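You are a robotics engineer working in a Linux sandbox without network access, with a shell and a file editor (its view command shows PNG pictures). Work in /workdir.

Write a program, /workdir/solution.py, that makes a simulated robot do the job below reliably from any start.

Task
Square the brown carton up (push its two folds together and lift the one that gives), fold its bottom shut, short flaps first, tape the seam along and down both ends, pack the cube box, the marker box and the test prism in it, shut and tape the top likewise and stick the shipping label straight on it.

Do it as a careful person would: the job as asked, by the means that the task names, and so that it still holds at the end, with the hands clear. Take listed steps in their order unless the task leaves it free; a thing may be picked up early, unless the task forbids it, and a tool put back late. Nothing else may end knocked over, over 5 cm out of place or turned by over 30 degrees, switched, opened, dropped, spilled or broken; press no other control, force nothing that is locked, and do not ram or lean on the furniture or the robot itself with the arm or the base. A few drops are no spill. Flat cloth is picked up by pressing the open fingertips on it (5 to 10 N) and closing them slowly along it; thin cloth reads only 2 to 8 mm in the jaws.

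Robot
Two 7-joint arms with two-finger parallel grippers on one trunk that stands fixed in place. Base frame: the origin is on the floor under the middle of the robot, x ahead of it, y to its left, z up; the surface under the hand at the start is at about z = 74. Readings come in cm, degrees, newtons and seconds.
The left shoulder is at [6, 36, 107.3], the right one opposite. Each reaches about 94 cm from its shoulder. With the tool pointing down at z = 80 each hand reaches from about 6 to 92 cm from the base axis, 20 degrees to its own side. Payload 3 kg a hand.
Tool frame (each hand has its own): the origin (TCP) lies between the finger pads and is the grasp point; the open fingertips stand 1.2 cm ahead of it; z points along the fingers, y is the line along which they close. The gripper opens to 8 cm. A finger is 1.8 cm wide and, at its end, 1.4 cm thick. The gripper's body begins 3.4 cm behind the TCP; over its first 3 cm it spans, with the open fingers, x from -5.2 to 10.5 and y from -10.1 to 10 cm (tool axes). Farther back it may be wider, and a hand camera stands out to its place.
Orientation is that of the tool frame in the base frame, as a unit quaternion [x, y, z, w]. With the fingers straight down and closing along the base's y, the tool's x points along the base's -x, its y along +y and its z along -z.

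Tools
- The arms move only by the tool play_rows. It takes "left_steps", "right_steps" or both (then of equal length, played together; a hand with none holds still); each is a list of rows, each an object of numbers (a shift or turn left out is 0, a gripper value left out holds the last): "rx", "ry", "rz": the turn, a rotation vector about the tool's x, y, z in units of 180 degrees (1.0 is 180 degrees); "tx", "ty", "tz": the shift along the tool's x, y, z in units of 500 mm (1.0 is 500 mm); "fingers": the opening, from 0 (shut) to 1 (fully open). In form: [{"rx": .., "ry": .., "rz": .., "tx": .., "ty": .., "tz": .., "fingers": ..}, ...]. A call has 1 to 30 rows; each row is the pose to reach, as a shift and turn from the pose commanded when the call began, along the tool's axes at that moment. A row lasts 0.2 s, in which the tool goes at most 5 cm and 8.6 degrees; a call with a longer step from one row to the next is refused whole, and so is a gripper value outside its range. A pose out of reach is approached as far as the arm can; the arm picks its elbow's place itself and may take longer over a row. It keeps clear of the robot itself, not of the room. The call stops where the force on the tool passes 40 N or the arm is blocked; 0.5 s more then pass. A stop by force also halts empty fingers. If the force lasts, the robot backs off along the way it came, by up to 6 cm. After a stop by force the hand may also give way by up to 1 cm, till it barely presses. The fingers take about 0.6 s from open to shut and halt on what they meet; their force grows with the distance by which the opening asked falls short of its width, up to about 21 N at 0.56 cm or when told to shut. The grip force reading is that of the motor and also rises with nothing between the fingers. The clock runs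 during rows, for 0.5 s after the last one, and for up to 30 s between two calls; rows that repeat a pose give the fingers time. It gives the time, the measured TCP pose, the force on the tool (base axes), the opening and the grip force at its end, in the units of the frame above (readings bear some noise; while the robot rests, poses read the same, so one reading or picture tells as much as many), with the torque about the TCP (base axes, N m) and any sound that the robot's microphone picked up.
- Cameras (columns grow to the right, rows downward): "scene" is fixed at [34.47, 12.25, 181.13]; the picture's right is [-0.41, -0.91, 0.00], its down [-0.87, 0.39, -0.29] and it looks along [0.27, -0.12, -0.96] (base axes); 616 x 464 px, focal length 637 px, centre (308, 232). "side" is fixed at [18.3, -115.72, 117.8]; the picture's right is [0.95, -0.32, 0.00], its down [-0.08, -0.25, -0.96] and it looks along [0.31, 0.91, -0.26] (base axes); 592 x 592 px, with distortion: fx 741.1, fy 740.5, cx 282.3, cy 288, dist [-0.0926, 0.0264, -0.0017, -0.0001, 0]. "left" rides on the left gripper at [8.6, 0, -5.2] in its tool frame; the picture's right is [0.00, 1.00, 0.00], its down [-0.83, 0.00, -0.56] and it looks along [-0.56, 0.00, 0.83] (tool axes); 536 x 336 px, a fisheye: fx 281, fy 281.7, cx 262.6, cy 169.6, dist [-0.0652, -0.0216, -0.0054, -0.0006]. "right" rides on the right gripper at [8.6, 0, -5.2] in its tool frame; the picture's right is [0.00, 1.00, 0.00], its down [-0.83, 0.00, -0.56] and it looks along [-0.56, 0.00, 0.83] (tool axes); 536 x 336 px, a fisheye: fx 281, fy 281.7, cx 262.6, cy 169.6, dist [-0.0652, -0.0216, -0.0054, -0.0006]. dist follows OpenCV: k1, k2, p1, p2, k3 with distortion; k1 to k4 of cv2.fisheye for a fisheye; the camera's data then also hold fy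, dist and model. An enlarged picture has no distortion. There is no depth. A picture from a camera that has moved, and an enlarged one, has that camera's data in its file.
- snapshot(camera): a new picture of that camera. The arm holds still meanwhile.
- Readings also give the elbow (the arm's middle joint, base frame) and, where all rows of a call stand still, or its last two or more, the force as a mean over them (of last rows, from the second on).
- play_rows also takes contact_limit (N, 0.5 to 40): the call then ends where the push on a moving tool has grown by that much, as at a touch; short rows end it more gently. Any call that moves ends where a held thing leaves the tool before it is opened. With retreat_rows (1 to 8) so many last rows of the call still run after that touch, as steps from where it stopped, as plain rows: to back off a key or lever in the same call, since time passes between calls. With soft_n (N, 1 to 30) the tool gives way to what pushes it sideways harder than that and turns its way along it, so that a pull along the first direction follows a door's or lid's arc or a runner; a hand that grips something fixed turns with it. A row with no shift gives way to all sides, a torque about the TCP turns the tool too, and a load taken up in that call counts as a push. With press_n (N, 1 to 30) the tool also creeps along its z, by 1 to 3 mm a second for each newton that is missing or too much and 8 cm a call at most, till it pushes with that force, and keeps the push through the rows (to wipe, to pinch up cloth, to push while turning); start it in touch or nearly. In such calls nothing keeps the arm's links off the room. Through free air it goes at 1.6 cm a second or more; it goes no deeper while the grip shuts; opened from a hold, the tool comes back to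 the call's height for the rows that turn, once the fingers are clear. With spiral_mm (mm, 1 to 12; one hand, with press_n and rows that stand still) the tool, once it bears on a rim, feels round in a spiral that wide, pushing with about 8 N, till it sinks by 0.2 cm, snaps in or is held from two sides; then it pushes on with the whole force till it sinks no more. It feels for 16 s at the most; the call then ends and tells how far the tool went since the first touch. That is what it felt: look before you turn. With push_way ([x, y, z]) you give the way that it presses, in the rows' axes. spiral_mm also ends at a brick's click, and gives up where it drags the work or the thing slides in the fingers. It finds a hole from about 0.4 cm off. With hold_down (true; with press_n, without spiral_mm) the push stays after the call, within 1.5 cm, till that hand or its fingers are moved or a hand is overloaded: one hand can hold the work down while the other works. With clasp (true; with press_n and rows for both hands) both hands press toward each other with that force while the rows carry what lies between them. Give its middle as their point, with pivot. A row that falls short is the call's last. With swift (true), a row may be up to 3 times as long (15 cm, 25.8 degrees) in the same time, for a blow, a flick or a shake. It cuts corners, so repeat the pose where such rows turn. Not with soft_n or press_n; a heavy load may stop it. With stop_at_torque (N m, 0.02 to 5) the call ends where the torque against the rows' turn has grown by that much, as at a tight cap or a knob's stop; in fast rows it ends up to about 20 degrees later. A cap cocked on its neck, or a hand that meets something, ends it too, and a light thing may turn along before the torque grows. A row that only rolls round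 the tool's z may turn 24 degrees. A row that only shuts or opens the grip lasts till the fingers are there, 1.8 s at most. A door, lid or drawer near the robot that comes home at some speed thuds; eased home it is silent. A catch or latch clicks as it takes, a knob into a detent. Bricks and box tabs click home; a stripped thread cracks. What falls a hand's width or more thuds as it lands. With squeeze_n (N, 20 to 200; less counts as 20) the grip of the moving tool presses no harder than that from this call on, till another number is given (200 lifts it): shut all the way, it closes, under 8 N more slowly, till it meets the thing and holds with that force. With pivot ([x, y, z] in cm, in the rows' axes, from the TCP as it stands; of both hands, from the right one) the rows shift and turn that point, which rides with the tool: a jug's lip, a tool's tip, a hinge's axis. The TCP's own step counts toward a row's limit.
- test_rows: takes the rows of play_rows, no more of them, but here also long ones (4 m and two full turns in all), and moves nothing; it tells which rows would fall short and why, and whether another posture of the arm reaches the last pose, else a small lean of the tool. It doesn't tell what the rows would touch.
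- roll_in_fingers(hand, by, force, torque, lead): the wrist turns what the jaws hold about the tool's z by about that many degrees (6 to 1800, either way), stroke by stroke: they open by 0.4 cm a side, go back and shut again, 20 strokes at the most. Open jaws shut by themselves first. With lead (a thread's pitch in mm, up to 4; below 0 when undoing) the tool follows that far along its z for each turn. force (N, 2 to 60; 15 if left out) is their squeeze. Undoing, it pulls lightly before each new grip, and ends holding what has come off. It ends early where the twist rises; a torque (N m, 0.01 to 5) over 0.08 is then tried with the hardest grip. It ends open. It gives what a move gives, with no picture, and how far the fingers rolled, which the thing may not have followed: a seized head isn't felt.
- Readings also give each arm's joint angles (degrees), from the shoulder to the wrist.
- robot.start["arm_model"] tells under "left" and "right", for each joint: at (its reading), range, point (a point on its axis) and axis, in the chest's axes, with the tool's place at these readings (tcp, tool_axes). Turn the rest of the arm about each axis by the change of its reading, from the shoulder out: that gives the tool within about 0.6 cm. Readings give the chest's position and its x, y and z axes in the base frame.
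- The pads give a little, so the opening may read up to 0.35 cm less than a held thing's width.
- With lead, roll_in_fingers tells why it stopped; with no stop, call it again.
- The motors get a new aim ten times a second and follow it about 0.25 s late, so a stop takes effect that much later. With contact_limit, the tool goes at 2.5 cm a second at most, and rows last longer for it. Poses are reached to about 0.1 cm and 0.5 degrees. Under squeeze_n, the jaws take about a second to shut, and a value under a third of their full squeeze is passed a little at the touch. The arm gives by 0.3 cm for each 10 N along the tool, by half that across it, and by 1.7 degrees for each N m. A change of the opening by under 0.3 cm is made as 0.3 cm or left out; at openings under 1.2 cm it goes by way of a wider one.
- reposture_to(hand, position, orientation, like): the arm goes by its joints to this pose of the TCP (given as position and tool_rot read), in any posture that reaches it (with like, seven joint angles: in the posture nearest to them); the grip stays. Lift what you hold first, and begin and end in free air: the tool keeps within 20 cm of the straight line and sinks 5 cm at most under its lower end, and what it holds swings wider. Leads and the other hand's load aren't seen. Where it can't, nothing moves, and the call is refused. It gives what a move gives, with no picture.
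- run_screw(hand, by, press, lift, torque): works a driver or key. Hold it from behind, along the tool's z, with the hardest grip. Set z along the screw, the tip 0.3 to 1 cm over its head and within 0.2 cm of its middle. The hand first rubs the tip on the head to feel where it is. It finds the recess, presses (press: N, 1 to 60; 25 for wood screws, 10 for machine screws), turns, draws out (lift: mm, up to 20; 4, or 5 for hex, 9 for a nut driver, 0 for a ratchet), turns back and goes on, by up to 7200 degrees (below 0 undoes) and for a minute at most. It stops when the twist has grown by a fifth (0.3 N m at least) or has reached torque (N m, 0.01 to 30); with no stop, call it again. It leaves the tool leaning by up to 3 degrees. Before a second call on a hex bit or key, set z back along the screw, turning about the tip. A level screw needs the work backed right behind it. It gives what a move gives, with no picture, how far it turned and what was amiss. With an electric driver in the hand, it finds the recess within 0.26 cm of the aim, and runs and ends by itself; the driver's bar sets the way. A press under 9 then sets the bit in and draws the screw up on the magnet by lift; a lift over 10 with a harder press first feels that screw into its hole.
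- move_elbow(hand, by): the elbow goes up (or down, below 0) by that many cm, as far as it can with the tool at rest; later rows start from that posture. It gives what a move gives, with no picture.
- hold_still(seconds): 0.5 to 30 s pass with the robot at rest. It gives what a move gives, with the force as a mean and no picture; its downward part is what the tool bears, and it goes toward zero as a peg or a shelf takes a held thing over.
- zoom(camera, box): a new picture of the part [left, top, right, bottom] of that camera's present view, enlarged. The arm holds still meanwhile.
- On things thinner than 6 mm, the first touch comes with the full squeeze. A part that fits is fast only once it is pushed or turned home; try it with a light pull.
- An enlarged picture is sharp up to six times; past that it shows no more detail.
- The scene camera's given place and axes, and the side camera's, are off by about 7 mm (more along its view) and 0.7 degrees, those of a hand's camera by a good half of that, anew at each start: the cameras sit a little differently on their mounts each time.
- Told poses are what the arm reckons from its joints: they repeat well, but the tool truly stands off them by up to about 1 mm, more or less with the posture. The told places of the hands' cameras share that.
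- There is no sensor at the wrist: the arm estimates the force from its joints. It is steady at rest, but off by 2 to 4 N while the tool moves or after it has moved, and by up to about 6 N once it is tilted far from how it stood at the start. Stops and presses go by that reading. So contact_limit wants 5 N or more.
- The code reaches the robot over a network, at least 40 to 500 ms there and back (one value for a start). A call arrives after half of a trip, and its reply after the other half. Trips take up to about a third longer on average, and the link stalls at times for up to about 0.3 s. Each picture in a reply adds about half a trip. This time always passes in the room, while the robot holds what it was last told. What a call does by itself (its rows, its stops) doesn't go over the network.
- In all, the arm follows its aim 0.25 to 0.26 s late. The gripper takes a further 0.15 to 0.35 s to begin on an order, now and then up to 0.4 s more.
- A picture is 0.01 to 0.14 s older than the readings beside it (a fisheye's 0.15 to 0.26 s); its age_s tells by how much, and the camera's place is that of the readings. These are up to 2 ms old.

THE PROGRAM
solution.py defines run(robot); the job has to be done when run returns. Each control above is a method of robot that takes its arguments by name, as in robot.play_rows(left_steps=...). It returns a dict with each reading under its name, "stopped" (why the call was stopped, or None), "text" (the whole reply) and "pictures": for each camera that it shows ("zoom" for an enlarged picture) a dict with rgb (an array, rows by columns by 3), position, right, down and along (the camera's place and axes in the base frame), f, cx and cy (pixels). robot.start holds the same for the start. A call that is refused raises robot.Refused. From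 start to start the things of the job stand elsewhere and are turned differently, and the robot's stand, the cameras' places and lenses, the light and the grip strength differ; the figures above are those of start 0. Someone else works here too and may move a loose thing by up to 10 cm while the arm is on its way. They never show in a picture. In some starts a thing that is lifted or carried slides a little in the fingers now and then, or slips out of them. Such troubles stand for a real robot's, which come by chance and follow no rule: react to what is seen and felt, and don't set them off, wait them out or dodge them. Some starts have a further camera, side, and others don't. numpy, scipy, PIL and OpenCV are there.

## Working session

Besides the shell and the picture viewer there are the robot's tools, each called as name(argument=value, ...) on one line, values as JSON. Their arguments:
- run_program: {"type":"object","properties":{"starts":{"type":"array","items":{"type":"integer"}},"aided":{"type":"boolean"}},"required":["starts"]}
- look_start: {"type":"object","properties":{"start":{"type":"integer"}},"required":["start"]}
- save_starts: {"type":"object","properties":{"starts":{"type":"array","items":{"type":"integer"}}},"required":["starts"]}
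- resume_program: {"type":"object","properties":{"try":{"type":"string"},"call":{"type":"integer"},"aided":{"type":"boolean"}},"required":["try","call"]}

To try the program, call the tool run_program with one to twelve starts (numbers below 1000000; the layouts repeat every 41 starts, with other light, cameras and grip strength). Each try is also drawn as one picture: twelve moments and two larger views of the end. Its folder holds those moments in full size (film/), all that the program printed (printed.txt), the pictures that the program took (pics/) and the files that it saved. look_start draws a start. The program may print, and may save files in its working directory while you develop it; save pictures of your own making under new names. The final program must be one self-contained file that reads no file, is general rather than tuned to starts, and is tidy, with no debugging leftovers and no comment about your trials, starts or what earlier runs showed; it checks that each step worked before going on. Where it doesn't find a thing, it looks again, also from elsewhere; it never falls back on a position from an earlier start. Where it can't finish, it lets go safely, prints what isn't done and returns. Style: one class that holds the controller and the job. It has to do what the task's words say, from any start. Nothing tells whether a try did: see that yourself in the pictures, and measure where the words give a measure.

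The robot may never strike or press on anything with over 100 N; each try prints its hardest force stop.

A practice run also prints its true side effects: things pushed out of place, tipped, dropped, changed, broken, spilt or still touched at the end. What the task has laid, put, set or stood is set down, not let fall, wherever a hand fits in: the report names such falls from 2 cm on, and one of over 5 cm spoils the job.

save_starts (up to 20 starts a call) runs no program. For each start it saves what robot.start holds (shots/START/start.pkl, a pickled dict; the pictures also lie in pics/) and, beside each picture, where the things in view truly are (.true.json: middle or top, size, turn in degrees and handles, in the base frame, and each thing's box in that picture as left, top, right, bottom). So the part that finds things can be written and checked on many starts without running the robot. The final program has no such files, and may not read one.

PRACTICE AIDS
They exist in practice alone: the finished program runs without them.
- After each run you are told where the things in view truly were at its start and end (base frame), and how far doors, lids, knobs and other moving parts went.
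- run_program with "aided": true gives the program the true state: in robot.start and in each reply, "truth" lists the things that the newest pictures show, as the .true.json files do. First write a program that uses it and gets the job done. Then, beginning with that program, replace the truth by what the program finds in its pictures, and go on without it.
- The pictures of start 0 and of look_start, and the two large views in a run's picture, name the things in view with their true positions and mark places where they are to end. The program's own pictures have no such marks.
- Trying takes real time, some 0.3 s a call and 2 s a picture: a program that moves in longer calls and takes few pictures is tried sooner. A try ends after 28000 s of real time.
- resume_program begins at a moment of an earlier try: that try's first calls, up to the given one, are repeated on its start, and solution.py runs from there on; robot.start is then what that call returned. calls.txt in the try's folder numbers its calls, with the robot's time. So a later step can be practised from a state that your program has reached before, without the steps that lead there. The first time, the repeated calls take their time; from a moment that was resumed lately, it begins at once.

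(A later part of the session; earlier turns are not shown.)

```bash
cd /workdir; cat old/e14.py old/e10.py; cat gn.py; cat old/e20.py old/e22.py old/e23.py
```

```text
def longpose(H,o,a,out=0):
    lean=np.interp(a,[5,45],[0,40]); R=frame(-Z*cd(lean)-o*sd(lean),x=o); n=o*cd(a)+Z*sd(a); e=-o*sd(a)+Z*cd(a); P=H+o*(8+out)+n*.35-n*np.interp(a,[20,90],[0,.25])
    lag=np.interp(a,[-47,-20],[0,.15])
    if a<=0: return P+e*8-Z*(1.5+lag)-R@A([-.9,0,1.2]),R
    if a<=50: return P+e*(6.5-lag)-R@A([-.9,0,1.2]),R
    return P+e*(4.7-lag)-R@A([.9,0,1.2]),R
def over(H,e,R,a,r=4.5):
    rad=sd(a)*e+cd(a)*Z; n=-cd(a)*e+sd(a)*Z
    return (H+r*rad+1.4*e if a>=90 else H+(r+2.8)*rad-1.4*e)+.35*n-Z*.15+Z*1.2,R
def run(robot):
    b=Bot(robot); R=frame(-Z,x=-Y)
    for e,steps,t in((X,(130,140,150,155),8),(-X,(150,),8)):
        b.snap('side'); c=standing(b); print(c)
        H=A([c[0],c[1]+2,91.85])-e*11; p0=over(H,e,R,70)[0]
        b.go(right=[(p0+Z*10,R,0),(p0+Z*1,R)],step=2,hold=2); a0=65
        for a1 in steps:
            b.go(right=[over(H,e,R,a) for a in np.arange(a0+5,a1+1,5)],step=.8,hold=3); b.st(a1); a0=a1; b.snap('side'); b.angles()
        b.wait(t); b.st()
        b.go(right=[over(H,e,R,a) for a in np.arange(a0,79,-5)]+[(p0+Z*10,R)],step=1.5,hold=3); b.snap('side'); b.angles('released')
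    c=standing(b); print(c); H=A([c[0],c[1],92.2]); S={'left':Y,'right':-Y}; aa=np.r_[np.arange(-45,90,5),90]
    pre={h:[(longpose(H,o,-47,1.5)[0]+Z*8,longpose(H,o,-47)[1]),longpose(H,o,-47,1.5)] for h,o in S.items()}
    b.go(**pre,step=2.5,hold=3); a0=-99
    for a1 in(0,20,35,50,70,90):
        r=b.go(**{h:[longpose(H,o,a) for a in aa if a0<a<=a1] for h,o in S.items()},step=1,hold=3); b.st(a1); a0=a1; b.snap('side'); b.angles()
        if abs(b.T['left wall']['now']-90)>15 or r['stopped']: return
    b.wait(10); b.st()
    b.go(**{h:[longpose(H,o,a) for a in aa[::-1] if a>=35]+[(b.cmd[h][0]+Z*14+o*14,None)] for h,o in S.items()},step=1,hold=3); b.snap('side'); b.angles('released')
def shortpath(H,e,R,amax=125,pre=.35):
    out=[]
    for a in np.r_[0,np.arange(4,90,6),90,np.arange(95,amax+1,5)]:
        rad=sd(a)*e+cd(a)*Z; n=-cd(a)*e+sd(a)*Z
        if a<=90: tip=H+7.65*rad+.35*n-.6*e-Z*np.interp(a,[0,25,60],[pre,pre,.15])
        else: tip=H+5.65*rad+.35*n+1.4*e-Z*.15
        out.append((a,(tip+Z*1.2,R)))
    return out
def run(robot):
    b=Bot(robot); b.snap('side'); c=standing(b); print(c)
    for k,t in b.T.items():
        if 'flap' in k or 'wall' in k: print(k,t['centre'],t.get('size'),t.get('yaw'))
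    R=frame(-Z,x=-Y)
    b.go(left=([50,28,110],None))
    for e in(X,-X):
        H=A([c[0],c[1]+2,91.85])-e*11; P=shortpath(H,e,R); p0=P[0][1][0]
        b.go(right=[(p0+Z*5,R,0),(p0+Z*1.5,R)],step=2,hold=3); b.st('above')
        b.go(right=(p0,R),step=.3,hold=3); b.st('on edge')
        a0=0
        for a1 in(10,22,46,90,110,125):
            b.go(right=[w for a,w in P if a0<a<=a1],step=.8,hold=3); b.st(a1); a0=a1
            if e[0]>0 or a1 in(22,125): b.snap('side'); b.angles()
        if e[0]<0: b.wait(10)
        b.go(right=[w for a,w in P if 90<=a<125][::-1]+[(b.cmd['right'][0]+Z*14+e*2,R)],step=1.5,hold=3); b.snap('side'); b.angles('released')
ROLLER=A([23.4,-3.45,0]); GRIP=A([5.0,0,0.3]); GT=frame(-Z,x=-X)
def gun(roller,psi,t=-X):
    gx=-Z*cd(psi)-t*sd(psi); gy=-t*cd(psi)+Z*sd(psi); G=np.column_stack([gx,gy,np.cross(gx,gy)])
    return A(roller)+G@(GRIP-ROLLER),G@GT
def gst(b,tag):
    g=b.T.get('red tape gun',{}); p,R=b.pose('right'); G=R@GT.T
    hd=G.T@(A(g['handles'][0])-p)+GRIP; ce=G.T@(A(g['centre'])-p)+GRIP
    print(f'[{b.n}]',tag,'roller',p+G@(ROLLER-GRIP),'F',b.force('right'),'M',b.r['right_torque'],'hd',hd,'ce',ce,'L',b.force('left'))
def side_zoom(b,P,half=60):
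    u=project(b.sidepic,P)[0]; return b.zoom('side',[u[0]-half,u[1]-half,u[0]+half,u[1]+half])
def raise_gun(p,G,nose,n=12):
    """poses that turn the lying gun upright while its nose stays on the table"""
    N=A([24.5,-3.6,-2.9]); n0=p+G@(N-GRIP); y0=np.degrees(np.arctan2(G[1,0],G[0,0])); out=[]
    for f in np.linspace(0,1,n+1)[1:]:
        Gf=rot(Z,y0+(-90-y0)*min(1,f*1.3))@rot(Y,90*f); c=n0+(A([*nose,74])-n0)*f; c[2]=74.1+3*max(0,f-.6)
        out.append((c+Gf@(GRIP-N),Gf@GT))
    return out
def run(robot):
    b=Bot(robot); b.sidepic=b.snap('side'); c=A([53.3,-5.05]); top=92.55; xe=64.7; xn=41.95; r=1.3
    def at(x,z,psi): return gun([x,c[1],z],psi)
    b.go(right=at(53.5,top+r-.35,3),step=.5,hold=2); gst(b,'s')
    p,R=b.pose('left'); b.go(left=(p+Z*3,R),step=.5,hold=2); b.snap('side'); b.angles('left up'); gst(b,58)
    H=A([c[0]+2,c[1],92.2]); w=pusher(H,Y,8,90,2.3,40,0)
    b.go(left=(p+A([-3,14,8]),R,0))
    Q=rank('left',[(w[0]+A([0,8,8]),w[1]),w],show=1,other=A(b.r['right_joint angles'])); goq(b,'left',Q[0])
    b.go(left=[(w[0]+Z,w[1]),(w[0]-Z*.45,w[1])],step=1.5,hold=3); b.st('B')
    b.go(right=at(xn+.8,top+r-.35,5),step=.6,hold=2); b.snap('side'); gst(b,'near edge'); b.angles(); b.q()
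    b.go(right=[at(xn,top+r,5),at(xn-r-.2,top+r,30),at(xn-r-.2,top,60)],step=1,turn=4,hold=2); b.snap('side'); gst(b,'round'); b.q()
    b.go(right=at(xn-r+.3,top-.6,60),step=.3,hold=2); b.snap('side'); gst(b,'press')
    b.go(right=at(xn-r+.3,top-5.5,60),step=.5,hold=2); b.snap('side'); gst(b,'down'); b.q(); b.angles(); side_zoom(b,[xn,c[1],top-2],45)
def run(robot):
    b=Bot(robot); b.sidepic=b.snap('side'); c=A([53.3,-5.05]); top=92.55; xe=64.7; xn=41.95; r=1.3
    def at(x,z,psi): return gun([x,c[1],z],psi)
    def mv(tag,*w,**k):
        b.go(right=list(w),hold=2,**k); b.snap('side'); gst(b,tag); print('      C',b.T['brown carton']['centre'],b.T['brown carton']['yaw'],b.T['brown carton']['tilt'],[b.T[k+' bottom flap']['now'] for k in('front','back')])
    p,R=b.pose('left'); b.go(left=[(p+A([-2,3,4]),R),(p+A([-3,25,12]),R)],step=2)
    p,R=b.pose('right'); b.go(right=(p+Z*1,R),step=.5,hold=3); b.sync('right'); gst(b,'free')
    mv('down',at(53,top+r-.35,0),step=.4)
    mv('near edge',at(xn+.8,top+r-.35,5),step=.6)
    mv('tilt',at(xn+.5,top+r-.3,25),step=.6,turn=3)
    mv('edge',at(xn-.6,top+r-.35,25),step=.3)
    mv('past',at(xn-1.6,top+r-.35,40),step=.3,turn=3)
    mv('turn',at(xn-1.8,top+r-.35,68),step=.3,turn=3); side_zoom(b,[xn,c[1],top-2],45)
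    mv('low',at(xn-1.6,top-.6,68),step=.3); 
    mv('wall',at(xn-.6,top-3,68),step=.3); side_zoom(b,[xn,c[1],top-2],45)
    mv('wall2',at(xn+.4,top-5.8,68),step=.3); side_zoom(b,[xn,c[1],top-2],45); b.q()
    for psi in(58,48,38): mv(psi,at(xn+.6,top-5.8,psi),step=.3,turn=2)
    side_zoom(b,[xn,c[1],top-2],45)
    mv('away',at(xn-3,top-5.8,38),step=.5); side_zoom(b,[xn,c[1],top-2],45)
import pickle
def run(robot):
    b=Bot(robot); out=[]
    b.go(left=([34,18,116],DOWN),right=([34,-28,116],DOWN),hold=3)
    for h in('left','right'): p=b.snap(h); out.append((h,p,dict(b.T),{k:v for k,v in b.r.items() if k!='pictures'}))
    b.go(right=([50,-12,116],DOWN),left=([50,30,108],DOWN),hold=3)
    for h in('right','left'): p=b.snap(h); out.append((h,p,dict(b.T),{k:v for k,v in b.r.items() if k!='pictures'}))
    pickle.dump(out,open('survey.pkl','wb'))
```

```bash
cd /workdir; cat runs/044_start0/log.txt | cut -c1-230; cat runs/044_start0/printed.txt | cut -c1-250; cat old/e12.py fl.py
```

```text
## plan ['right'] 921.6 [array([-31, -97, 112, 148, 164,   8,  38])]
## plan ['right'] 16.6 [array([  62,   -7,  -16,  164, -133,   65,   72])]
## plan ['right'] 345.8 [array([-35, -79, 103, 150, 152,  11,  31])]
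## plan ['right'] 6.6 [array([ -26,  -29,   70,  156, -132,   25,   86])]
## plan ['left', 'right'] 1.6 [array([  31,   17,    2,  112,   19,   42, -156]), array([ 18,   8,  -7, 123,  24,  49,  -9])]
## plan ['left', 'right'] 1.7 [array([  31,   17,    2,  112,   19,   42, -156]), array([ 24,   1,  -6, 140,  45,  16, -32])]
## plan ['left', 'right'] 1.8 [array([  26,   27,    3,   95,   26,   68, -156]), array([ 24,   1,  -6, 140,  45,  16, -32])]
43 repo t114 l[58.6 -1.4 98.4] F[0.  1.7 1.7] g5.00 q[  30   17    4  112   19   42 -155] r[ 40.2 -33.  115. ] F[-0.5  1.4  0.5] g4.01 q[ 16 -44 -11 147  -2  71 -50]
44 repo t116 l[58.6 -1.4 98.4] F[-0.9  1.5 -0.2] g5.00 q[  30   17    4  112   19   42 -155] r[ 60.2 -21.   98.4] F[-0.6  1.   1.5] g4.01 q[ 18   8  -7 123  24  50  -9]
45 play t119 l[58.6 -2.6 91.4] F[-0.1  0.6  0.6] g8.00 q[  30   25    5  112   20   34 -157] r[ 60.  -19.8  91.4] F[ 0.2 -0.2  1. ] g8.00 q[ 18  15  -5 125  28  40 -12]
46 play t121 l[59.  -3.1 91.4] F[-3.7 17.4  2.1] g8.00 q[  28   25    7  112   22   33 -158] r[ 60.1 -19.2  91.5] F[  2.8 -15.5  -0.1] g8.00 q[ 18  15  -4 125  30  41 -13]
47 play t127 l[ 47.9 -14.   92.4] F[-21.4   8.3   4. ] g8.00 q[ 76  25 -25 116  -3  25 -50] r[ 63.5 -18.6  92.5] F[21.8 -9.2 -2.8] g8.00 q[ 13  27   1 101  10  68 -64]
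48 play t129 l[ 48.  -14.   91.5] F[-20.8   7.5   4.8] g8.00 q[ 75  26 -25 117  -3  24 -50] r[ 63.5 -18.6  91.6] F[21.7 -9.3 -0.6] g8.00 q[ 13  28   1 101  10  67 -64]
49 play t130 l[ 47.  -13.4  91.4] F[ 0.8  1.5 -1.1] g8.00 q[ 74  24 -24 117  -2  26 -51] r[ 64.5 -18.5  91.4] F[-0.9  0.2  0.5] g8.00 q[ 13  29   1 100   9  66 -64]
50 play t132 l[ 46.3 -13.2  98.4] F[-0.9 -0.3  0.6] g8.00 q[ 76  16 -25 117  -6  35 -49] r[ 65.3 -18.8  98.4] F[ 0.7  1.2 -1.5] g8.00 q[ 13  25   1  94   8  75 -63]
51 repo t134 l[ 40.1  13.  115. ] F[-0.7  0.3  0.8] g8.00 q[ 34 -31  -1 140   3  64 -26] r[ 65.3 -18.7  98.4] F[0.3 0.4 0.3] g8.00 q[ 13  25   1  94   8  75 -63]
52 repo t137 l[ 40.1  13.  115. ] F[0.5 0.2 0.5] g8.00 q[ 34 -31  -1 139   3  64 -27] r[ 40.1 -33.  115. ] F[1.5 1.7 1.4] g8.00 q[ 16 -44 -11 147  -1  71 -51]
53 hold t138 l[ 40.1  13.  115. ] F[0.4 0.2 0.5] g8.00 q[ 34 -31  -1 139   3  64 -27] r[ 40.2 -33.  115. ] F[1.4 1.6 1.4] g8.00 q[ 16 -44 -11 147  -1  71 -51]
## saw [ 54.4 -14.8] y-22.3 o83.4 f[] s0.90 | C[54.2, -15.0, 74.2] y-22 t0 I[52.5, -19.1, 82.3] w[82.8] b1,0,0,-0 t-,-,0,-0 
## plan ['right'] 0.9 [array([ -6,   5, -12, 150,  90,  80, -64])]
## plan ['right'] 3.6 [array([  72,  -81, -103,  157,   -2,   19, -190])]
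## plan ['right'] 0.8 [array([  6,  -3, -18, 151,  85,  66, -56])]
## plan ['right'] 2.4 [array([  73,  -70,  -96,  158,   -6,   16, -178])]
## plan ['right'] 0.9 [array([ -6,   5, -12, 150,  90,  80, -64])]
## plan ['right'] 3.6 [array([  72,  -81, -103,  157,   -2,   19, -190])]
## plan ['right'] 0.8 [array([  6,  -3, -18, 151,  85,  66, -56])]
## plan ['right'] 2.4 [array([  73,  -70,  -96,  158,   -6,   16, -178])]
56 repo t141 l[ 40.2  13.  115. ] F[0.1 0.8 1.9] g8.00 q[ 34 -31  -1 139   3  64 -27] r[ 43.6 -27.1 105.7] F[0.5 2.  2.3] g8.00 q[ 11 -23 -15 149  42  68 -53]
57 repo t143 l[ 40.1  13.  115. ] F[0.6 0.9 0.4] g8.00 q[ 34 -31  -1 139   3  64 -27] r[ 50.1 -30.2  96.5] F[3.1 4.8 2.2] g8.00 q[  7  -3 -20 151  86  66 -56]
58 play t146 l[ 40.1  13.  115. ] F[0.5 0.3 0.3] g8.00 q[ 34 -31  -1 139   3  64 -27] r[ 51.7 -25.9  90.5] F[2.5 3.3 2.8] g4.50 q[ 10   9 -16 147  97  65 -64]
59 play t147 l[ 40.1  13.  115. ] F[0.5 0.3 0.4] g8.00 q[ 34 -31  -1 139   3  64 -27] r[ 51.8 -25.9  90.7] F[2.8 3.7 5.6] g0.91 q[ 10   9 -16 147  97  66 -64]
60 play t154 l[ 40.2  13.  115. ] F[-0.8  0.5  0.2] g8.00 q[ 34 -31  -1 139   3  64 -27] r[60.7 -5.9 99.9] F[-0.3 -0.6 -1. ] g0.32 q[ 21  17   8 107  -3  56  74]
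61 play t156 l[ 40.2  13.  115. ] F[-0.8  0.3  0.3] g8.00 q[ 34 -31  -1 139   3  64 -27] r[61.1 -5.4 99.9] F[-0.6 -0.6 -0.8] g0.32 q[ 22  18   8 106  -3  56  80]
62 play t158 l[ 40.2  13.  115. ] F[-0.8  0.6  0.5] g8.00 q[ 34 -31  -1 139   3  64 -27] r[61.  -5.4 98.4] F[0.6 0.1 1.8] g0.32 q[ 22  19   8 106  -3  55  80]
63 play t160 l[ 40.2  13.  115. ] F[-0.8  0.6  0.5] g8.00 q[ 34 -31  -1 139   3  64 -27] r[61.  -5.4 98.4] F[ 0.6 -0.2  2.1] g3.02 q[ 22  19   8 106  -3  55  80]
64 play t161 l[ 40.2  13.  115. ] F[-1.1  0.3  0.2] g8.00 q[ 34 -31  -1 139   3  64 -27] r[ 61.   -5.4 105.3] F[-0.4 -0.2  0.4] g3.02 q[ 22  15   8 102  -2  64  80]
65 repo t162 l[ 40.2  13.  115. ] F[-1.2  0.2  0.5] g8.00 q[ 34 -31  -1 139   3  64 -27] r[ 61.   -5.4 105.4] F[-0.5 -0.2  0.7] g3.02 q[ 22  15   8 102  -2  64  80]
66 repo t166 l[ 40.2  13.  115. ] F[-0.9  0.5  2.1] g8.00 q[ 34 -31  -1 139   3  64 -27] r[ 40.1 -33.  115. ] F[0.7 1.4 1.3] g3.02 q[ 16 -44 -11 147  -2  71 -51]
67 hold t167 l[ 40.2  13.  115. ] F[-0.7  0.4  2.1] g8.00 q[ 34 -31  -1 139   3  64 -27] r[ 40.2 -33.  115. ] F[0.7 1.4 1.3] g3.02 q[ 16 -44 -11 147  -2  71 -51]
## saw [54.6 -9.7] y-49.2 o81.8 f[ 2. -5.  1.  0.] s0.92 | C[47.6, -14.4, 87.1] y-50 t90 I[53.8, -9.1, 91.6] w[82.0] b1,0,-0,-0 t1,0,-,-0 
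## == stand call 69 t 167 cpu 2
## plan ['left', 'right'] 20.7 [array([  0,  31,  48,  86, -24,  73, -88]), array([ 25, -10,   2, 130,   0,  60, -14])]
70 repo t171 l[ 59.4  -5.5 107. ] F[0.1 0.6 1.5] g8.00 q[  1  31  48  86 -23  73 -88] r[ 40.2 -33.  115. ] F[0.6 1.3 0.3] g3.02 q[ 16 -44 -11 147  -2  71 -51]
71 repo t173 l[ 40.2  13.  115. ] F[1.5 0.8 0.5] g8.00 q[ 34 -31  -1 140   3  64 -26] r[ 40.2 -33.  115. ] F[-0.2  0.8  1. ] g3.02 q[ 16 -44 -11 147  -2  71 -51]
72 repo t176 l[ 40.2  13.  115. ] F[-0.2  0.7 -0.1] g8.00 q[ 34 -31  -1 139   3  64 -26] r[ 49.8 -13.9 106.9] F[-0.5 -1.1  1.4] g3.02 q[ 25 -10   2 130   0  60 -14]
73 play t184 l[59.3 -5.5 99.8] F[0.1 1.1 1.9] g0.00 q[  6  32  39  92 -22  64 -88] r[ 49.8 -13.8  99.9] F[-0.3  0.4  1. ] g0.00 q[ 24  -4   2 135   0  49 -14]
74 play t188 l[64.8 -0.8 93.6] F[0.1 0.5 7.6] g0.00 q[  3  40  37  90 -26  60 -93] r[ 44.2 -18.5  93.6] F[-0.2  1.8  5. ] g0.00 q[ 23  -9   1 151   0  37 -16]
75 play t192 l[ 61.6  -3.6 107.4] F[-0.8  0.6  0.6] g0.00 q[  4  30  41  84 -20  74 -93] r[ 47.6 -15.7 107.5] F[-0.6  0.7 -0.2] g0.00 q[ 24 -15   2 134   1  60 -15]
76 repo t194 l[ 60.6  14.1 110.6] F[-0.6 -1.1  1.3] g0.00 q[  8   1  17 115 -18  56 -40] r[ 47.6 -15.7 107.5] F[-0.9  0.4  0.2] g0.00 q[ 24 -15   2 134   1  60 -15]
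77 repo t195 l[ 59.3  13.6 119.8] F[ 0.7  1.6 -0.5] g0.00 q[ 15 -13  10 124 -20  39 -25] r[ 47.5 -15.7 107.5] F[-1.1 -0.2  1.3] g0.00 q[ 24 -15   2 134   1  60 -15]
78 repo t197 l[ 40.1  13.  115. ] F[1.  0.4 1.3] g0.00 q[ 34 -31  -2 140   3  64 -26] r[ 47.5 -15.7 107.5] F[-0.9 -0.1  1.2] g0.00 q[ 24 -15   2 134   1  60 -15]
79 repo t199 l[ 40.2  13.  115. ] F[0.4 1.6 0.7] g0.00 q[ 34 -31  -2 139   3  64 -26] r[ 40.2 -33.  115. ] F[-0.2  0.8  0.8] g0.00 q[ 16 -44 -11 147  -2  71 -51]
80 hold t200 l[ 40.2  13.  115. ] F[0.3 1.5 0.7] g0.00 q[ 34 -31  -2 139   3  64 -26] r[ 40.2 -33.  115. ] F[-0.2  0.6  0.7] g0.00 q[ 16 -44 -11 147  -2  71 -51]
## saw [55.2 -9.8] y-49.3 o86.0 f[-43.  -2. -46.   0.] s0.92 | C[48.5, -15.0, 87.1] y-49 t90 I[54.7, -9.6, 91.6] w[85.7] b-46,0,-46,-0 t1,-,-,-0 
## == splay call 82 t 200 cpu 1
## plan ['right'] 1.4 [array([ 20,  11,  -3, 104,   1,  65, -24])]
83 repo t203 l[ 40.2  13.  115. ] F[-0.1  0.7  0.1] g0.00 q[ 34 -31  -2 139   3  64 -26] r[ 64.5 -17.6 107.4] F[-1.2 -0.5  1.5] g0.00 q[ 20  11  -2 103   0  66 -24]
84 play t205 l[ 40.2  13.  115. ] F[0.3 0.3 0.2] g0.00 q[ 34 -31  -2 139   3  64 -26] r[ 64.4 -17.6 101.8] F[0.6 0.3 1.4] g0.00 q[ 19  14  -2 108   1  58 -24]
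85 play t207 l[ 40.1  13.  115. ] F[0.3 0.3 0.2] g0.00 q[ 34 -31  -2 139   3  64 -26] r[ 64.5 -17.6 101.1] F[-1.   0.1 15.9] g0.00 q[ 19  14  -2 109   1  56 -24]
86 play t214 l[ 40.2  13.  115. ] F[-0.5 -0.   0.3] g0.00 q[ 34 -31  -2 139   3  64 -26] r[ 61.3 -13.9  89.2] F[-1.4  0.7  3.8] g0.00 q[ 21  22   0 117   0  41 -19]
87 hold t222 l[ 40.2  13.  115. ] F[-0.5 -0.1  0.3] g0.00 q[ 34 -31  -2 139   3  64 -26] r[ 61.3 -13.8  89.2] F[-1.1  0.5  3.5] g0.00 q[ 21  22   0 117   0  41 -19]
88 play t227 l[ 40.2  13.  115. ] F[-0.3  0.2  0.6] g0.00 q[ 34 -31  -2 139   3  64 -26] r[ 59.3 -11.7 106.8] F[-0.2  0.1 -0.1] g0.00 q[ 22   7   2 111   0  63 -16]
89 repo t229 l[ 40.2  13.  115. ] F[-1.1  0.4  0.8] g0.00 q[ 34 -31  -2 139   3  64 -26] r[ 40.1 -33.  115. ] F[0.3 1.3 1. ] g0.00 q[ 16 -44 -11 147  -2  71 -51]
90 hold t230 l[ 40.2  13.  115. ] F[-1.5  0.6  0.9] g0.00 q[ 34 -31  -2 139   3  64 -26] r[ 40.2 -33.  115. ] F[0.3 1.5 1.1] g0.00 q[ 16 -44 -11 147  -2  71 -50]
## saw [ 56.8 -11.1] y-52.0 o87.8 f[-42.  88. -44.   0.] s0.89 | C[50.1, -16.1, 87.1] y-52 t90 I[56.5, -11.1, 91.6] w[87.6] b-46,77,-46,-0 t0,-,-,-0 
## plan ['right'] 1.5 [array([ 35,   4,   4, 113,   0,  63,   1])]
93 repo t234 l[ 40.2  13.  115. ] F[ 0.7 -0.4  1.3] g0.00 q[ 34 -31  -2 139   3  64 -26] r[ 51.1  -0.5 107.3] F[-0.7  0.2  1.4] g0.00 q[ 33   4   5 113   0  63   1]
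94 play t237 l[ 40.2  13.  115. ] F[0.1 0.4 1.5] g0.00 q[ 34 -31  -2 139   3  64 -26] r[ 51.   -0.5 101.9] F[-0.3 -0.1  1.4] g0.00 q[ 33   7   6 117  -1  55   1]
95 play t239 l[ 40.2  13.  115. ] F[0.1 0.5 1.5] g0.00 q[ 34 -31  -2 139   3  64 -26] r[ 51.1  -0.3 101.1] F[-1.8 -0.4 13.5] g0.00 q[ 33   8   6 118  -1  54   1]
96 play t246 l[ 40.2  13.  115. ] F[-0.8  1.5  1.5] g0.00 q[ 34 -31  -2 139   3  64 -26] r[54.1 -4.4 89.3] F[ 1.9 -1.3  4.6] g0.00 q[ 33  19   1 122   0  39  -4]
97 hold t254 l[ 40.2  13.  115. ] F[-0.8  1.5  1.5] g0.00 q[ 34 -31  -2 139   3  64 -26] r[54.1 -4.3 89.3] F[ 1.8 -1.3  4.2] g0.00 q[ 33  19   1 122  -1  40  -4]
98 play t259 l[ 40.2  13.  115. ] F[-0.9  1.1  1.3] g0.00 q[ 34 -31  -2 139   3  64 -26] r[ 55.8  -6.5 106.8] F[ 0.3 -0.1  0.4] g0.00 q[ 30   6   1 112   0  63  -7]
99 repo t260 l[ 40.2  13.  115. ] F[-0.9  1.   1.4] g0.00 q[ 34 -31  -2 139   3  64 -26] r[ 55.8  -6.5 106.8] F[ 0.4 -0.1  0.3] g0.00 q[ 30   6   1 112   0  63  -7]
100 repo t262 l[ 40.2  13.  115. ] F[-0.2  1.   0.8] g0.00 q[ 34 -31  -2 139   3  64 -26] r[ 40.2 -33.  115. ] F[0.5 1.2 0.7] g0.00 q[ 16 -44 -11 147  -2  71 -50]
101 hold t263 l[ 40.2  13.  115. ] F[-0.3  0.9  0.8] g0.00 q[ 34 -31  -2 139   3  64 -26] r[ 40.2 -33.  115. ] F[0.1 1.2 0.5] g0.00 q[ 16 -44 -12 147  -2  71 -51]
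## saw [55.9 -9.4] y-51.5 o87.7 f[-43.  88. -45.  89.] s0.93 | C[49.2, -14.4, 87.1] y-52 t90 I[55.6, -9.4, 91.6] w[87.6] b-45,77,-46,79 t1,-,-,-0 
## == short call 103 t 263 cpu 1
## plan ['left', 'right'] 11.1 [array([   6,   37,   34,   74,  -20,   75, -102]), array([-53, -63,  63, 141,  53,  84, -57])]
## plan ['left', 'right'] 10.9 [array([   6,   37,   34,   74,  -20,   75, -102]), array([-45, -51,  60, 142,  44,  75, -50])]
104 repo t268 l[ 68.7   0.7 105.3] F[-0.3 -0.1  0.3] g0.00 q[   6   37   33   74  -20   75 -102] r[ 40.2 -33.  115. ] F[-0.2  0.6  0.8] g0.00 q[ 16 -44 -12 147  -2  71 -51]
105 repo t269 l[ 68.7   0.8 105.4] F[0.8 0.1 0.5] g0.00 q[   6   37   33   74  -20   75 -102] r[ 40.  -25.1 116.5] F[-0.4  0.1  2.4] g0.00 q[-14 -47  24 144  21  73 -50]
106 repo t271 l[ 68.7   0.8 105.4] F[-0.4  0.2  0.8] g0.00 q[   6   37   33   74  -20   75 -102] r[ 43.4 -19.4 105.4] F[-1.1  0.8  1.3] g0.00 q[-48 -54  61 142  46  77 -52]
107 play t274 l[68.6  0.7 97.3] F[0.8 0.5 0.8] g0.00 q[   6   40   32   81  -22   65 -101] r[ 43.3 -19.4  97.5] F[0.3 0.6 1.4] g0.00 q[-50 -51  72 147  54  66 -54]
108 play t279 l[62.8 -3.7 99.4] F[4.2 3.3 1.6] g0.00 q[-15  57  70  82 -38  77 -87] r[ 50.2 -14.4  99.1] F[-3.1 -1.6  2.1] g0.00 q[-54 -44  78 143  70  50 -60] !stopped in row 18 (right hand): the force on the tool passed its limi
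## ! 108 stopped in row 18 (right hand): the force on the tool passed its limit at 48 N (the readings are from after the stop); the commanded pose is now the measured one 
## FAILED in long call 108: a move was stopped (stopped in row 18 (right hand): the force on the tool passed its limit at 48 N (the readings are from after the stop); the commanded pose is now the measured one)
Traceback (most recent call last):
  File "solution.py", line 1503, in run
    step()
    ~~~~^^
  File "solution.py", line 1368, in fold_long_flaps
    self.move(step=1, **{hand: path[2:-4] for hand, path in paths.items()})
    ~~~~~~~~~^^^^^^^^^^^^^^^^^^^^^^^^^^^^^^^^^^^^^^^^^^^^^^^^^^^^^^^^^^^^^^
  File "solution.py", line 508, in move
    raise Stopped(f"a move was stopped ({trouble})")
<run_path>.Stopped: a move was stopped (stopped in row 18 (right hand): the force on the tool passed its limit at 48 N (the readings are from after the stop); the commanded pose is now the measured one)
plan ['right'] 921.6 [array([-31, -97, 112, 148, 164,   8,  38])]
plan ['right'] 16.6 [array([  62,   -7,  -16,  164, -133,   65,   72])]
plan ['right'] 345.8 [array([-35, -79, 103, 150, 152,  11,  31])]
saw [ 54.4 -14.8] y-22.3 o83.4 f[] s0.90 | C[54.2, -15.0, 74.2] y-22 t0 I[52.5, -19.1, 82.3] w[82.8] b1,0,0,-0 t-,-,0,-0 
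saw [54.6 -9.7] y-49.2 o81.8 f[ 2. -5.  1.  0.] s0.92 | C[47.6, -14.4, 87.1] y-50 t90 I[53.8, -9.1, 91.6] w[82.0] b1,0,-0,-0 t1,0,-,-0 
== stand call 69 t 167 cpu 2
plan ['left', 'right'] 20.7 [array([  0,  31,  48,  86, -24,  73, -88]), array([ 25, -10,   2, 130,   0,  60, -14])]
saw [55.2 -9.8] y-49.3 o86.0 f[-43.  -2. -46.   0.] s0.92 | C[48.5, -15.0, 87.1] y-49 t90 I[54.7, -9.6, 91.6] w[85.7] b-46,0,-46,-0 t1,-,-,-0 
== splay call 82 t 200 cpu 1
saw [ 56.8 -11.1] y-52.0 o87.8 f[-42.  88. -44.   0.] s0.89 | C[50.1, -16.1, 87.1] y-52 t90 I[56.5, -11.1, 91.6] w[87.6] b-46,77,-46,-0 t0,-,-,-0 
saw [55.9 -9.4] y-51.5 o87.7 f[-43.  88. -45.  89.] s0.93 | C[49.2, -14.4, 87.1] y-52 t90 I[55.6, -9.4, 91.6] w[87.6] b-45,77,-46,79 t1,-,-,-0 
== short call 103 t 263 cpu 1
! 108 stopped in row 18 (right hand): the force on the tool passed its limit at 48 N (the readings are from after the stop); the commanded pose is now the measured one 
FAILED in long call 108: a move was stopped (stopped in row 18 (right hand): the force on the tool passed its limit at 48 N (the readings are from after the stop); the commanded pose is now the measured one)
def longpose(H,o,a,out=0):
    lean=np.interp(a,[5,45],[0,40]); R=frame(-Z*cd(lean)-o*sd(lean),x=o); n=o*cd(a)+Z*sd(a); e=-o*sd(a)+Z*cd(a); P=H+o*(8+out)+n*.35-n*np.interp(a,[20,90],[0,.25])
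    lag=np.interp(a,[-47,-20],[0,.15])
    if a<=0: return P+e*8-Z*(1.5+lag)-R@A([-.9,0,1.2]),R
    if a<=50: return P+e*(6.5-lag)-R@A([-.9,0,1.2]),R
    return P+e*(4.7-lag)-R@A([.9,0,1.2]),R
def run(robot):
    b=Bot(robot); b.snap('side'); c=standing(b); print(c); H=A([c[0],c[1],92.2]); S={'left':Y,'right':-Y}; aa=np.r_[np.arange(-45,90,5),90]
    pre={h:[(longpose(H,o,-47,1.5)[0]+Z*8,longpose(H,o,-47)[1]),longpose(H,o,-47,1.5)] for h,o in S.items()}
    b.go(**pre,step=2.5,hold=3); b.st(); b.q(); a0=-99
    for a1 in(-30,-15,0,10,20,30,50,70,90):
        b.go(**{h:[longpose(H,o,a) for a in aa if a0<a<=a1] for h,o in S.items()},step=1,hold=3); b.st(a1); a0=a1; b.snap('side'); b.angles()
        if abs(b.T['left wall']['now']-90)>15: return
    b.wait(30); b.st()
    b.go(**{h:[longpose(H,o,a) for a in aa[::-1] if a>=35]+[(b.cmd[h][0]+Z*14+o*14,None)] for h,o in S.items()},step=1,hold=3); b.snap('side'); b.angles('released')
def standing(b):
    T=b.T; c=(A(T['left wall']['centre'])+T['right wall']['centre'])/2; return c
def pair_gap(QL,QR):
    a=KIN['left'].balls(QL)[:,6:]; c=KIN['right'].balls(QR)[:,6:]
    D=np.linalg.norm(a[:,:,None]-c[:,None],axis=-1)-KIN['left'].rad[6:,None]-KIN['right'].rad[6:]; i=np.unravel_index(D.argmin(),D.shape); return round(D.min(),1),i[0],i[1]+6,i[2]+6
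def pusher(H,o,half,a,r,lean,gap=0,side=0):
    """closed fingers on the outer face of a flap folded in by a; o = outward"""
    R=frame(-Z*cd(lean)-o*sd(lean),x=o); n=o*cd(a)+Z*sd(a); e=-o*sd(a)+Z*cd(a)
    edge=.9 if n@R[:,0]<0 else -.9
    return H+o*half+e*r+n*(.35+gap)-R@A([edge*min(1,abs(n@R[:,0])*5),0,1.2]),R
```

```bash
cd /workdir; ls runs | head -80; cat runs/028*/printed.txt | cut -c1-220 | head -70
```

```text
003_start0
004_start0
005_start20
006_start20
007_start20
008_start20
009_start20
010_start20
011_start20
012_start0
013_start0
014_start20
015_start20
016_start20
017_start0
018_start0
019_start0
020_start0
021_start0
022_start0
023_start0
024_start0
025_start0
026_start0
027_start0
028_start0
029_start0
030_start0
031_start0
032_start0
033_start0
034_start0
035_start0
036_start0
037_start0
038_start1
038_start11
038_start23
038_start26
038_start30
038_start34
038_start39
038_start7
039_start0
039_start1
039_start34
039_start7
040_start34
041_start0
041_start1
041_start34
041_start7
042_start0
043_start0
044_start0
[53.5  -5.15 87.1 ]
[3] 130 t=384.3 | l [ 49.97  27.98 109.97] F[0.4 0.4 0.4] g0.0 | r [47.57 -3.13 90.38] F[-1.  -0.1  5.2] g0.0
     C [54.0, 3.0, 87.1] 179.0 90 walls [87.6, 92.4, 87.6] bot LRFB [83.4, 127.5, -47.3, -46.8] top [-0.0, -0.0, 0.8, 0.6]
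[5] 140 t=386.3 | l [ 49.97  27.98 109.97] F[0.4 0.5 0.3] g0.0 | r [47.08 -3.09 89.8 ] F[ 0.3 -0.4  6.1] g0.0
     C [54.0, 3.0, 87.1] 179.0 90 walls [87.6, 92.4, 87.6] bot LRFB [83.4, 136.7, -47.3, -46.8] top [-0.0, -0.0, 0.7, 0.6]
[7] 150 t=388.3 | l [ 49.98  27.98 109.97] F[0.3 0.6 0.5] g0.0 | r [46.49 -3.15 89.31] F[2.2 0.6 4.2] g0.0
     C [54.0, 2.9, 87.2] 179.0 90 walls [87.6, 92.4, 87.6] bot LRFB [83.4, 146.0, -47.3, -46.8] top [-0.0, -0.0, 0.3, 1.0]
[9] 155 t=390.1 | l [ 49.98  27.99 109.97] F[0.5 0.6 0.5] g0.0 | r [46.18 -3.15 89.12] F[2.5 1.7 4.5] g0.0
     C [53.9, 2.9, 87.1] 179.0 90 walls [87.5, 92.5, 87.5] bot LRFB [83.4, 149.6, -47.3, -46.8] top [-0.0, -0.0, 0.3, 1.1]
[11]  t=399.2 | l [ 49.98  27.98 109.97] F[0.3 0.5 0.5] g0.0 | r [46.16 -3.14 89.11] F[2.4 0.4 4.3] g0.0
    released C [53.6, 3.1, 87.1] 179.0 90 walls [87.5, 92.5, 87.5] bot LRFB [83.3, 106.7, -47.2, -46.8] top [-0.0, -0.0, 0.9, 0.8]
[53.2  -5.15 87.1 ]
[17] 150 t=415.1 | l [ 49.97  27.99 109.97] F[-0.3  1.1  2.2] g0.0 | r [60.19 -3.07 89.24] F[-1.2  0.6  4. ] g0.0
     C [53.7, 3.2, 87.1] 179.0 90 walls [87.6, 92.4, 87.6] bot LRFB [142.4, 91.0, -47.2, -46.7] top [-0.0, -0.0, 1.7, 0.1]
[19]  t=424.1 | l [ 49.97  27.99 109.97] F[-0.3  1.2  2.2] g0.0 | r [60.19 -3.07 89.23] F[-1.2  0.6  3.8] g0.0
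    released C [53.9, 3.1, 87.1] 179.0 90 walls [87.6, 92.4, 87.6] bot LRFB [86.5, 91.0, -47.2, -46.7] top [-0.0, -0.0, 0.8, 0.8]
[53.45 -5.05 87.1 ]
[24] 0 t=438.4 | l [53.38  4.22 99.79] F[-1.2  2.1  2.8] g0.0 | r [ 53.47 -14.33  99.76] F[ 1.3 -1.7  1.4] g0.0
     C [53.9, 3.1, 87.1] 179.0 90 walls [87.6, 92.4, 87.6] bot LRFB [86.4, 91.0, -0.5, -0.5] top [-0.0, -0.0, 0.5, 0.8]
[26] 20 t=440.9 | l [53.4   2.37 99.31] F[-1.1  2.3  1. ] g0.0 | r [ 53.44 -12.46  99.18] F[0.2 0.3 2.1] g0.0
     C [53.8, 3.2, 87.1] 179.0 90 walls [88.2, 91.8, 88.2] bot LRFB [86.9, 91.0, 19.1, 19.3] top [-0.0, -0.0, 0.6, 0.8]
[28] 35 t=443.0 | l [53.37  1.04 98.25] F[-0.5  3.8  2.3] g0.0 | r [ 53.45 -11.13  98.2 ] F[ 1.4 -1.3  3.4] g0.0
     C [53.8, 3.1, 87.1] 179.0 90 walls [88.5, 91.5, 88.5] bot LRFB [87.5, 90.9, 34.1, 34.6] top [-0.0, -0.0, 0.8, 0.9]
[30] 50 t=445.3 | l [53.38 -0.23 96.91] F[1.2 2.1 3.7] g0.0 | r [53.44 -9.87 96.9 ] F[ 2.6 -0.2  3.5] g0.0
     C [53.7, 3.2, 87.1] 179.0 90 walls [88.3, 91.7, 88.3] bot LRFB [88.4, 90.9, 49.6, 49.6] top [-0.0, -0.0, 1.1, 0.6]
[32] 70 t=447.7 | l [53.36 -1.12 95.61] F[-0.8  4.3  6.7] g0.0 | r [53.47 -9.02 95.55] F[ 0.4 -2.1  5.6] g0.0
     C [53.7, 3.1, 87.1] 179.0 90 walls [88.3, 91.7, 88.3] bot LRFB [89.0, 90.9, 68.4, 69.3] top [-0.0, -0.0, 0.9, 0.9]
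[34] 90 t=450.2 | l [53.37 -1.47 94.03] F[-0.5  3.   7.6] g0.0 | r [53.47 -8.63 94.06] F[ 2.4 -0.2  7.8] g0.0
     C [53.8, 3.2, 87.1] 179.0 90 walls [88.3, 91.7, 88.3] bot LRFB [89.7, 90.9, 88.4, 88.2] top [-0.0, -0.0, 1.1, 0.6]
[36]  t=461.3 | l [53.38 -1.47 93.99] F[0.  3.1 6.8] g0.0 | r [53.46 -8.62 94.03] F[ 2.5 -0.2  7.3] g0.0
   ! 38 stopped in row 7 (left hand): the arm was blocked (forearm on something outside); the commanded pose is now the measured one ['the left forearm leant on something, up to 12 N']
    released C [53.7, 3.2, 87.1] 179.0 90 walls [88.3, 91.7, 88.3] bot LRFB [88.5, 90.9, 51.4, 51.5] top [-0.0, -0.0, 1.1, 0.7]
```

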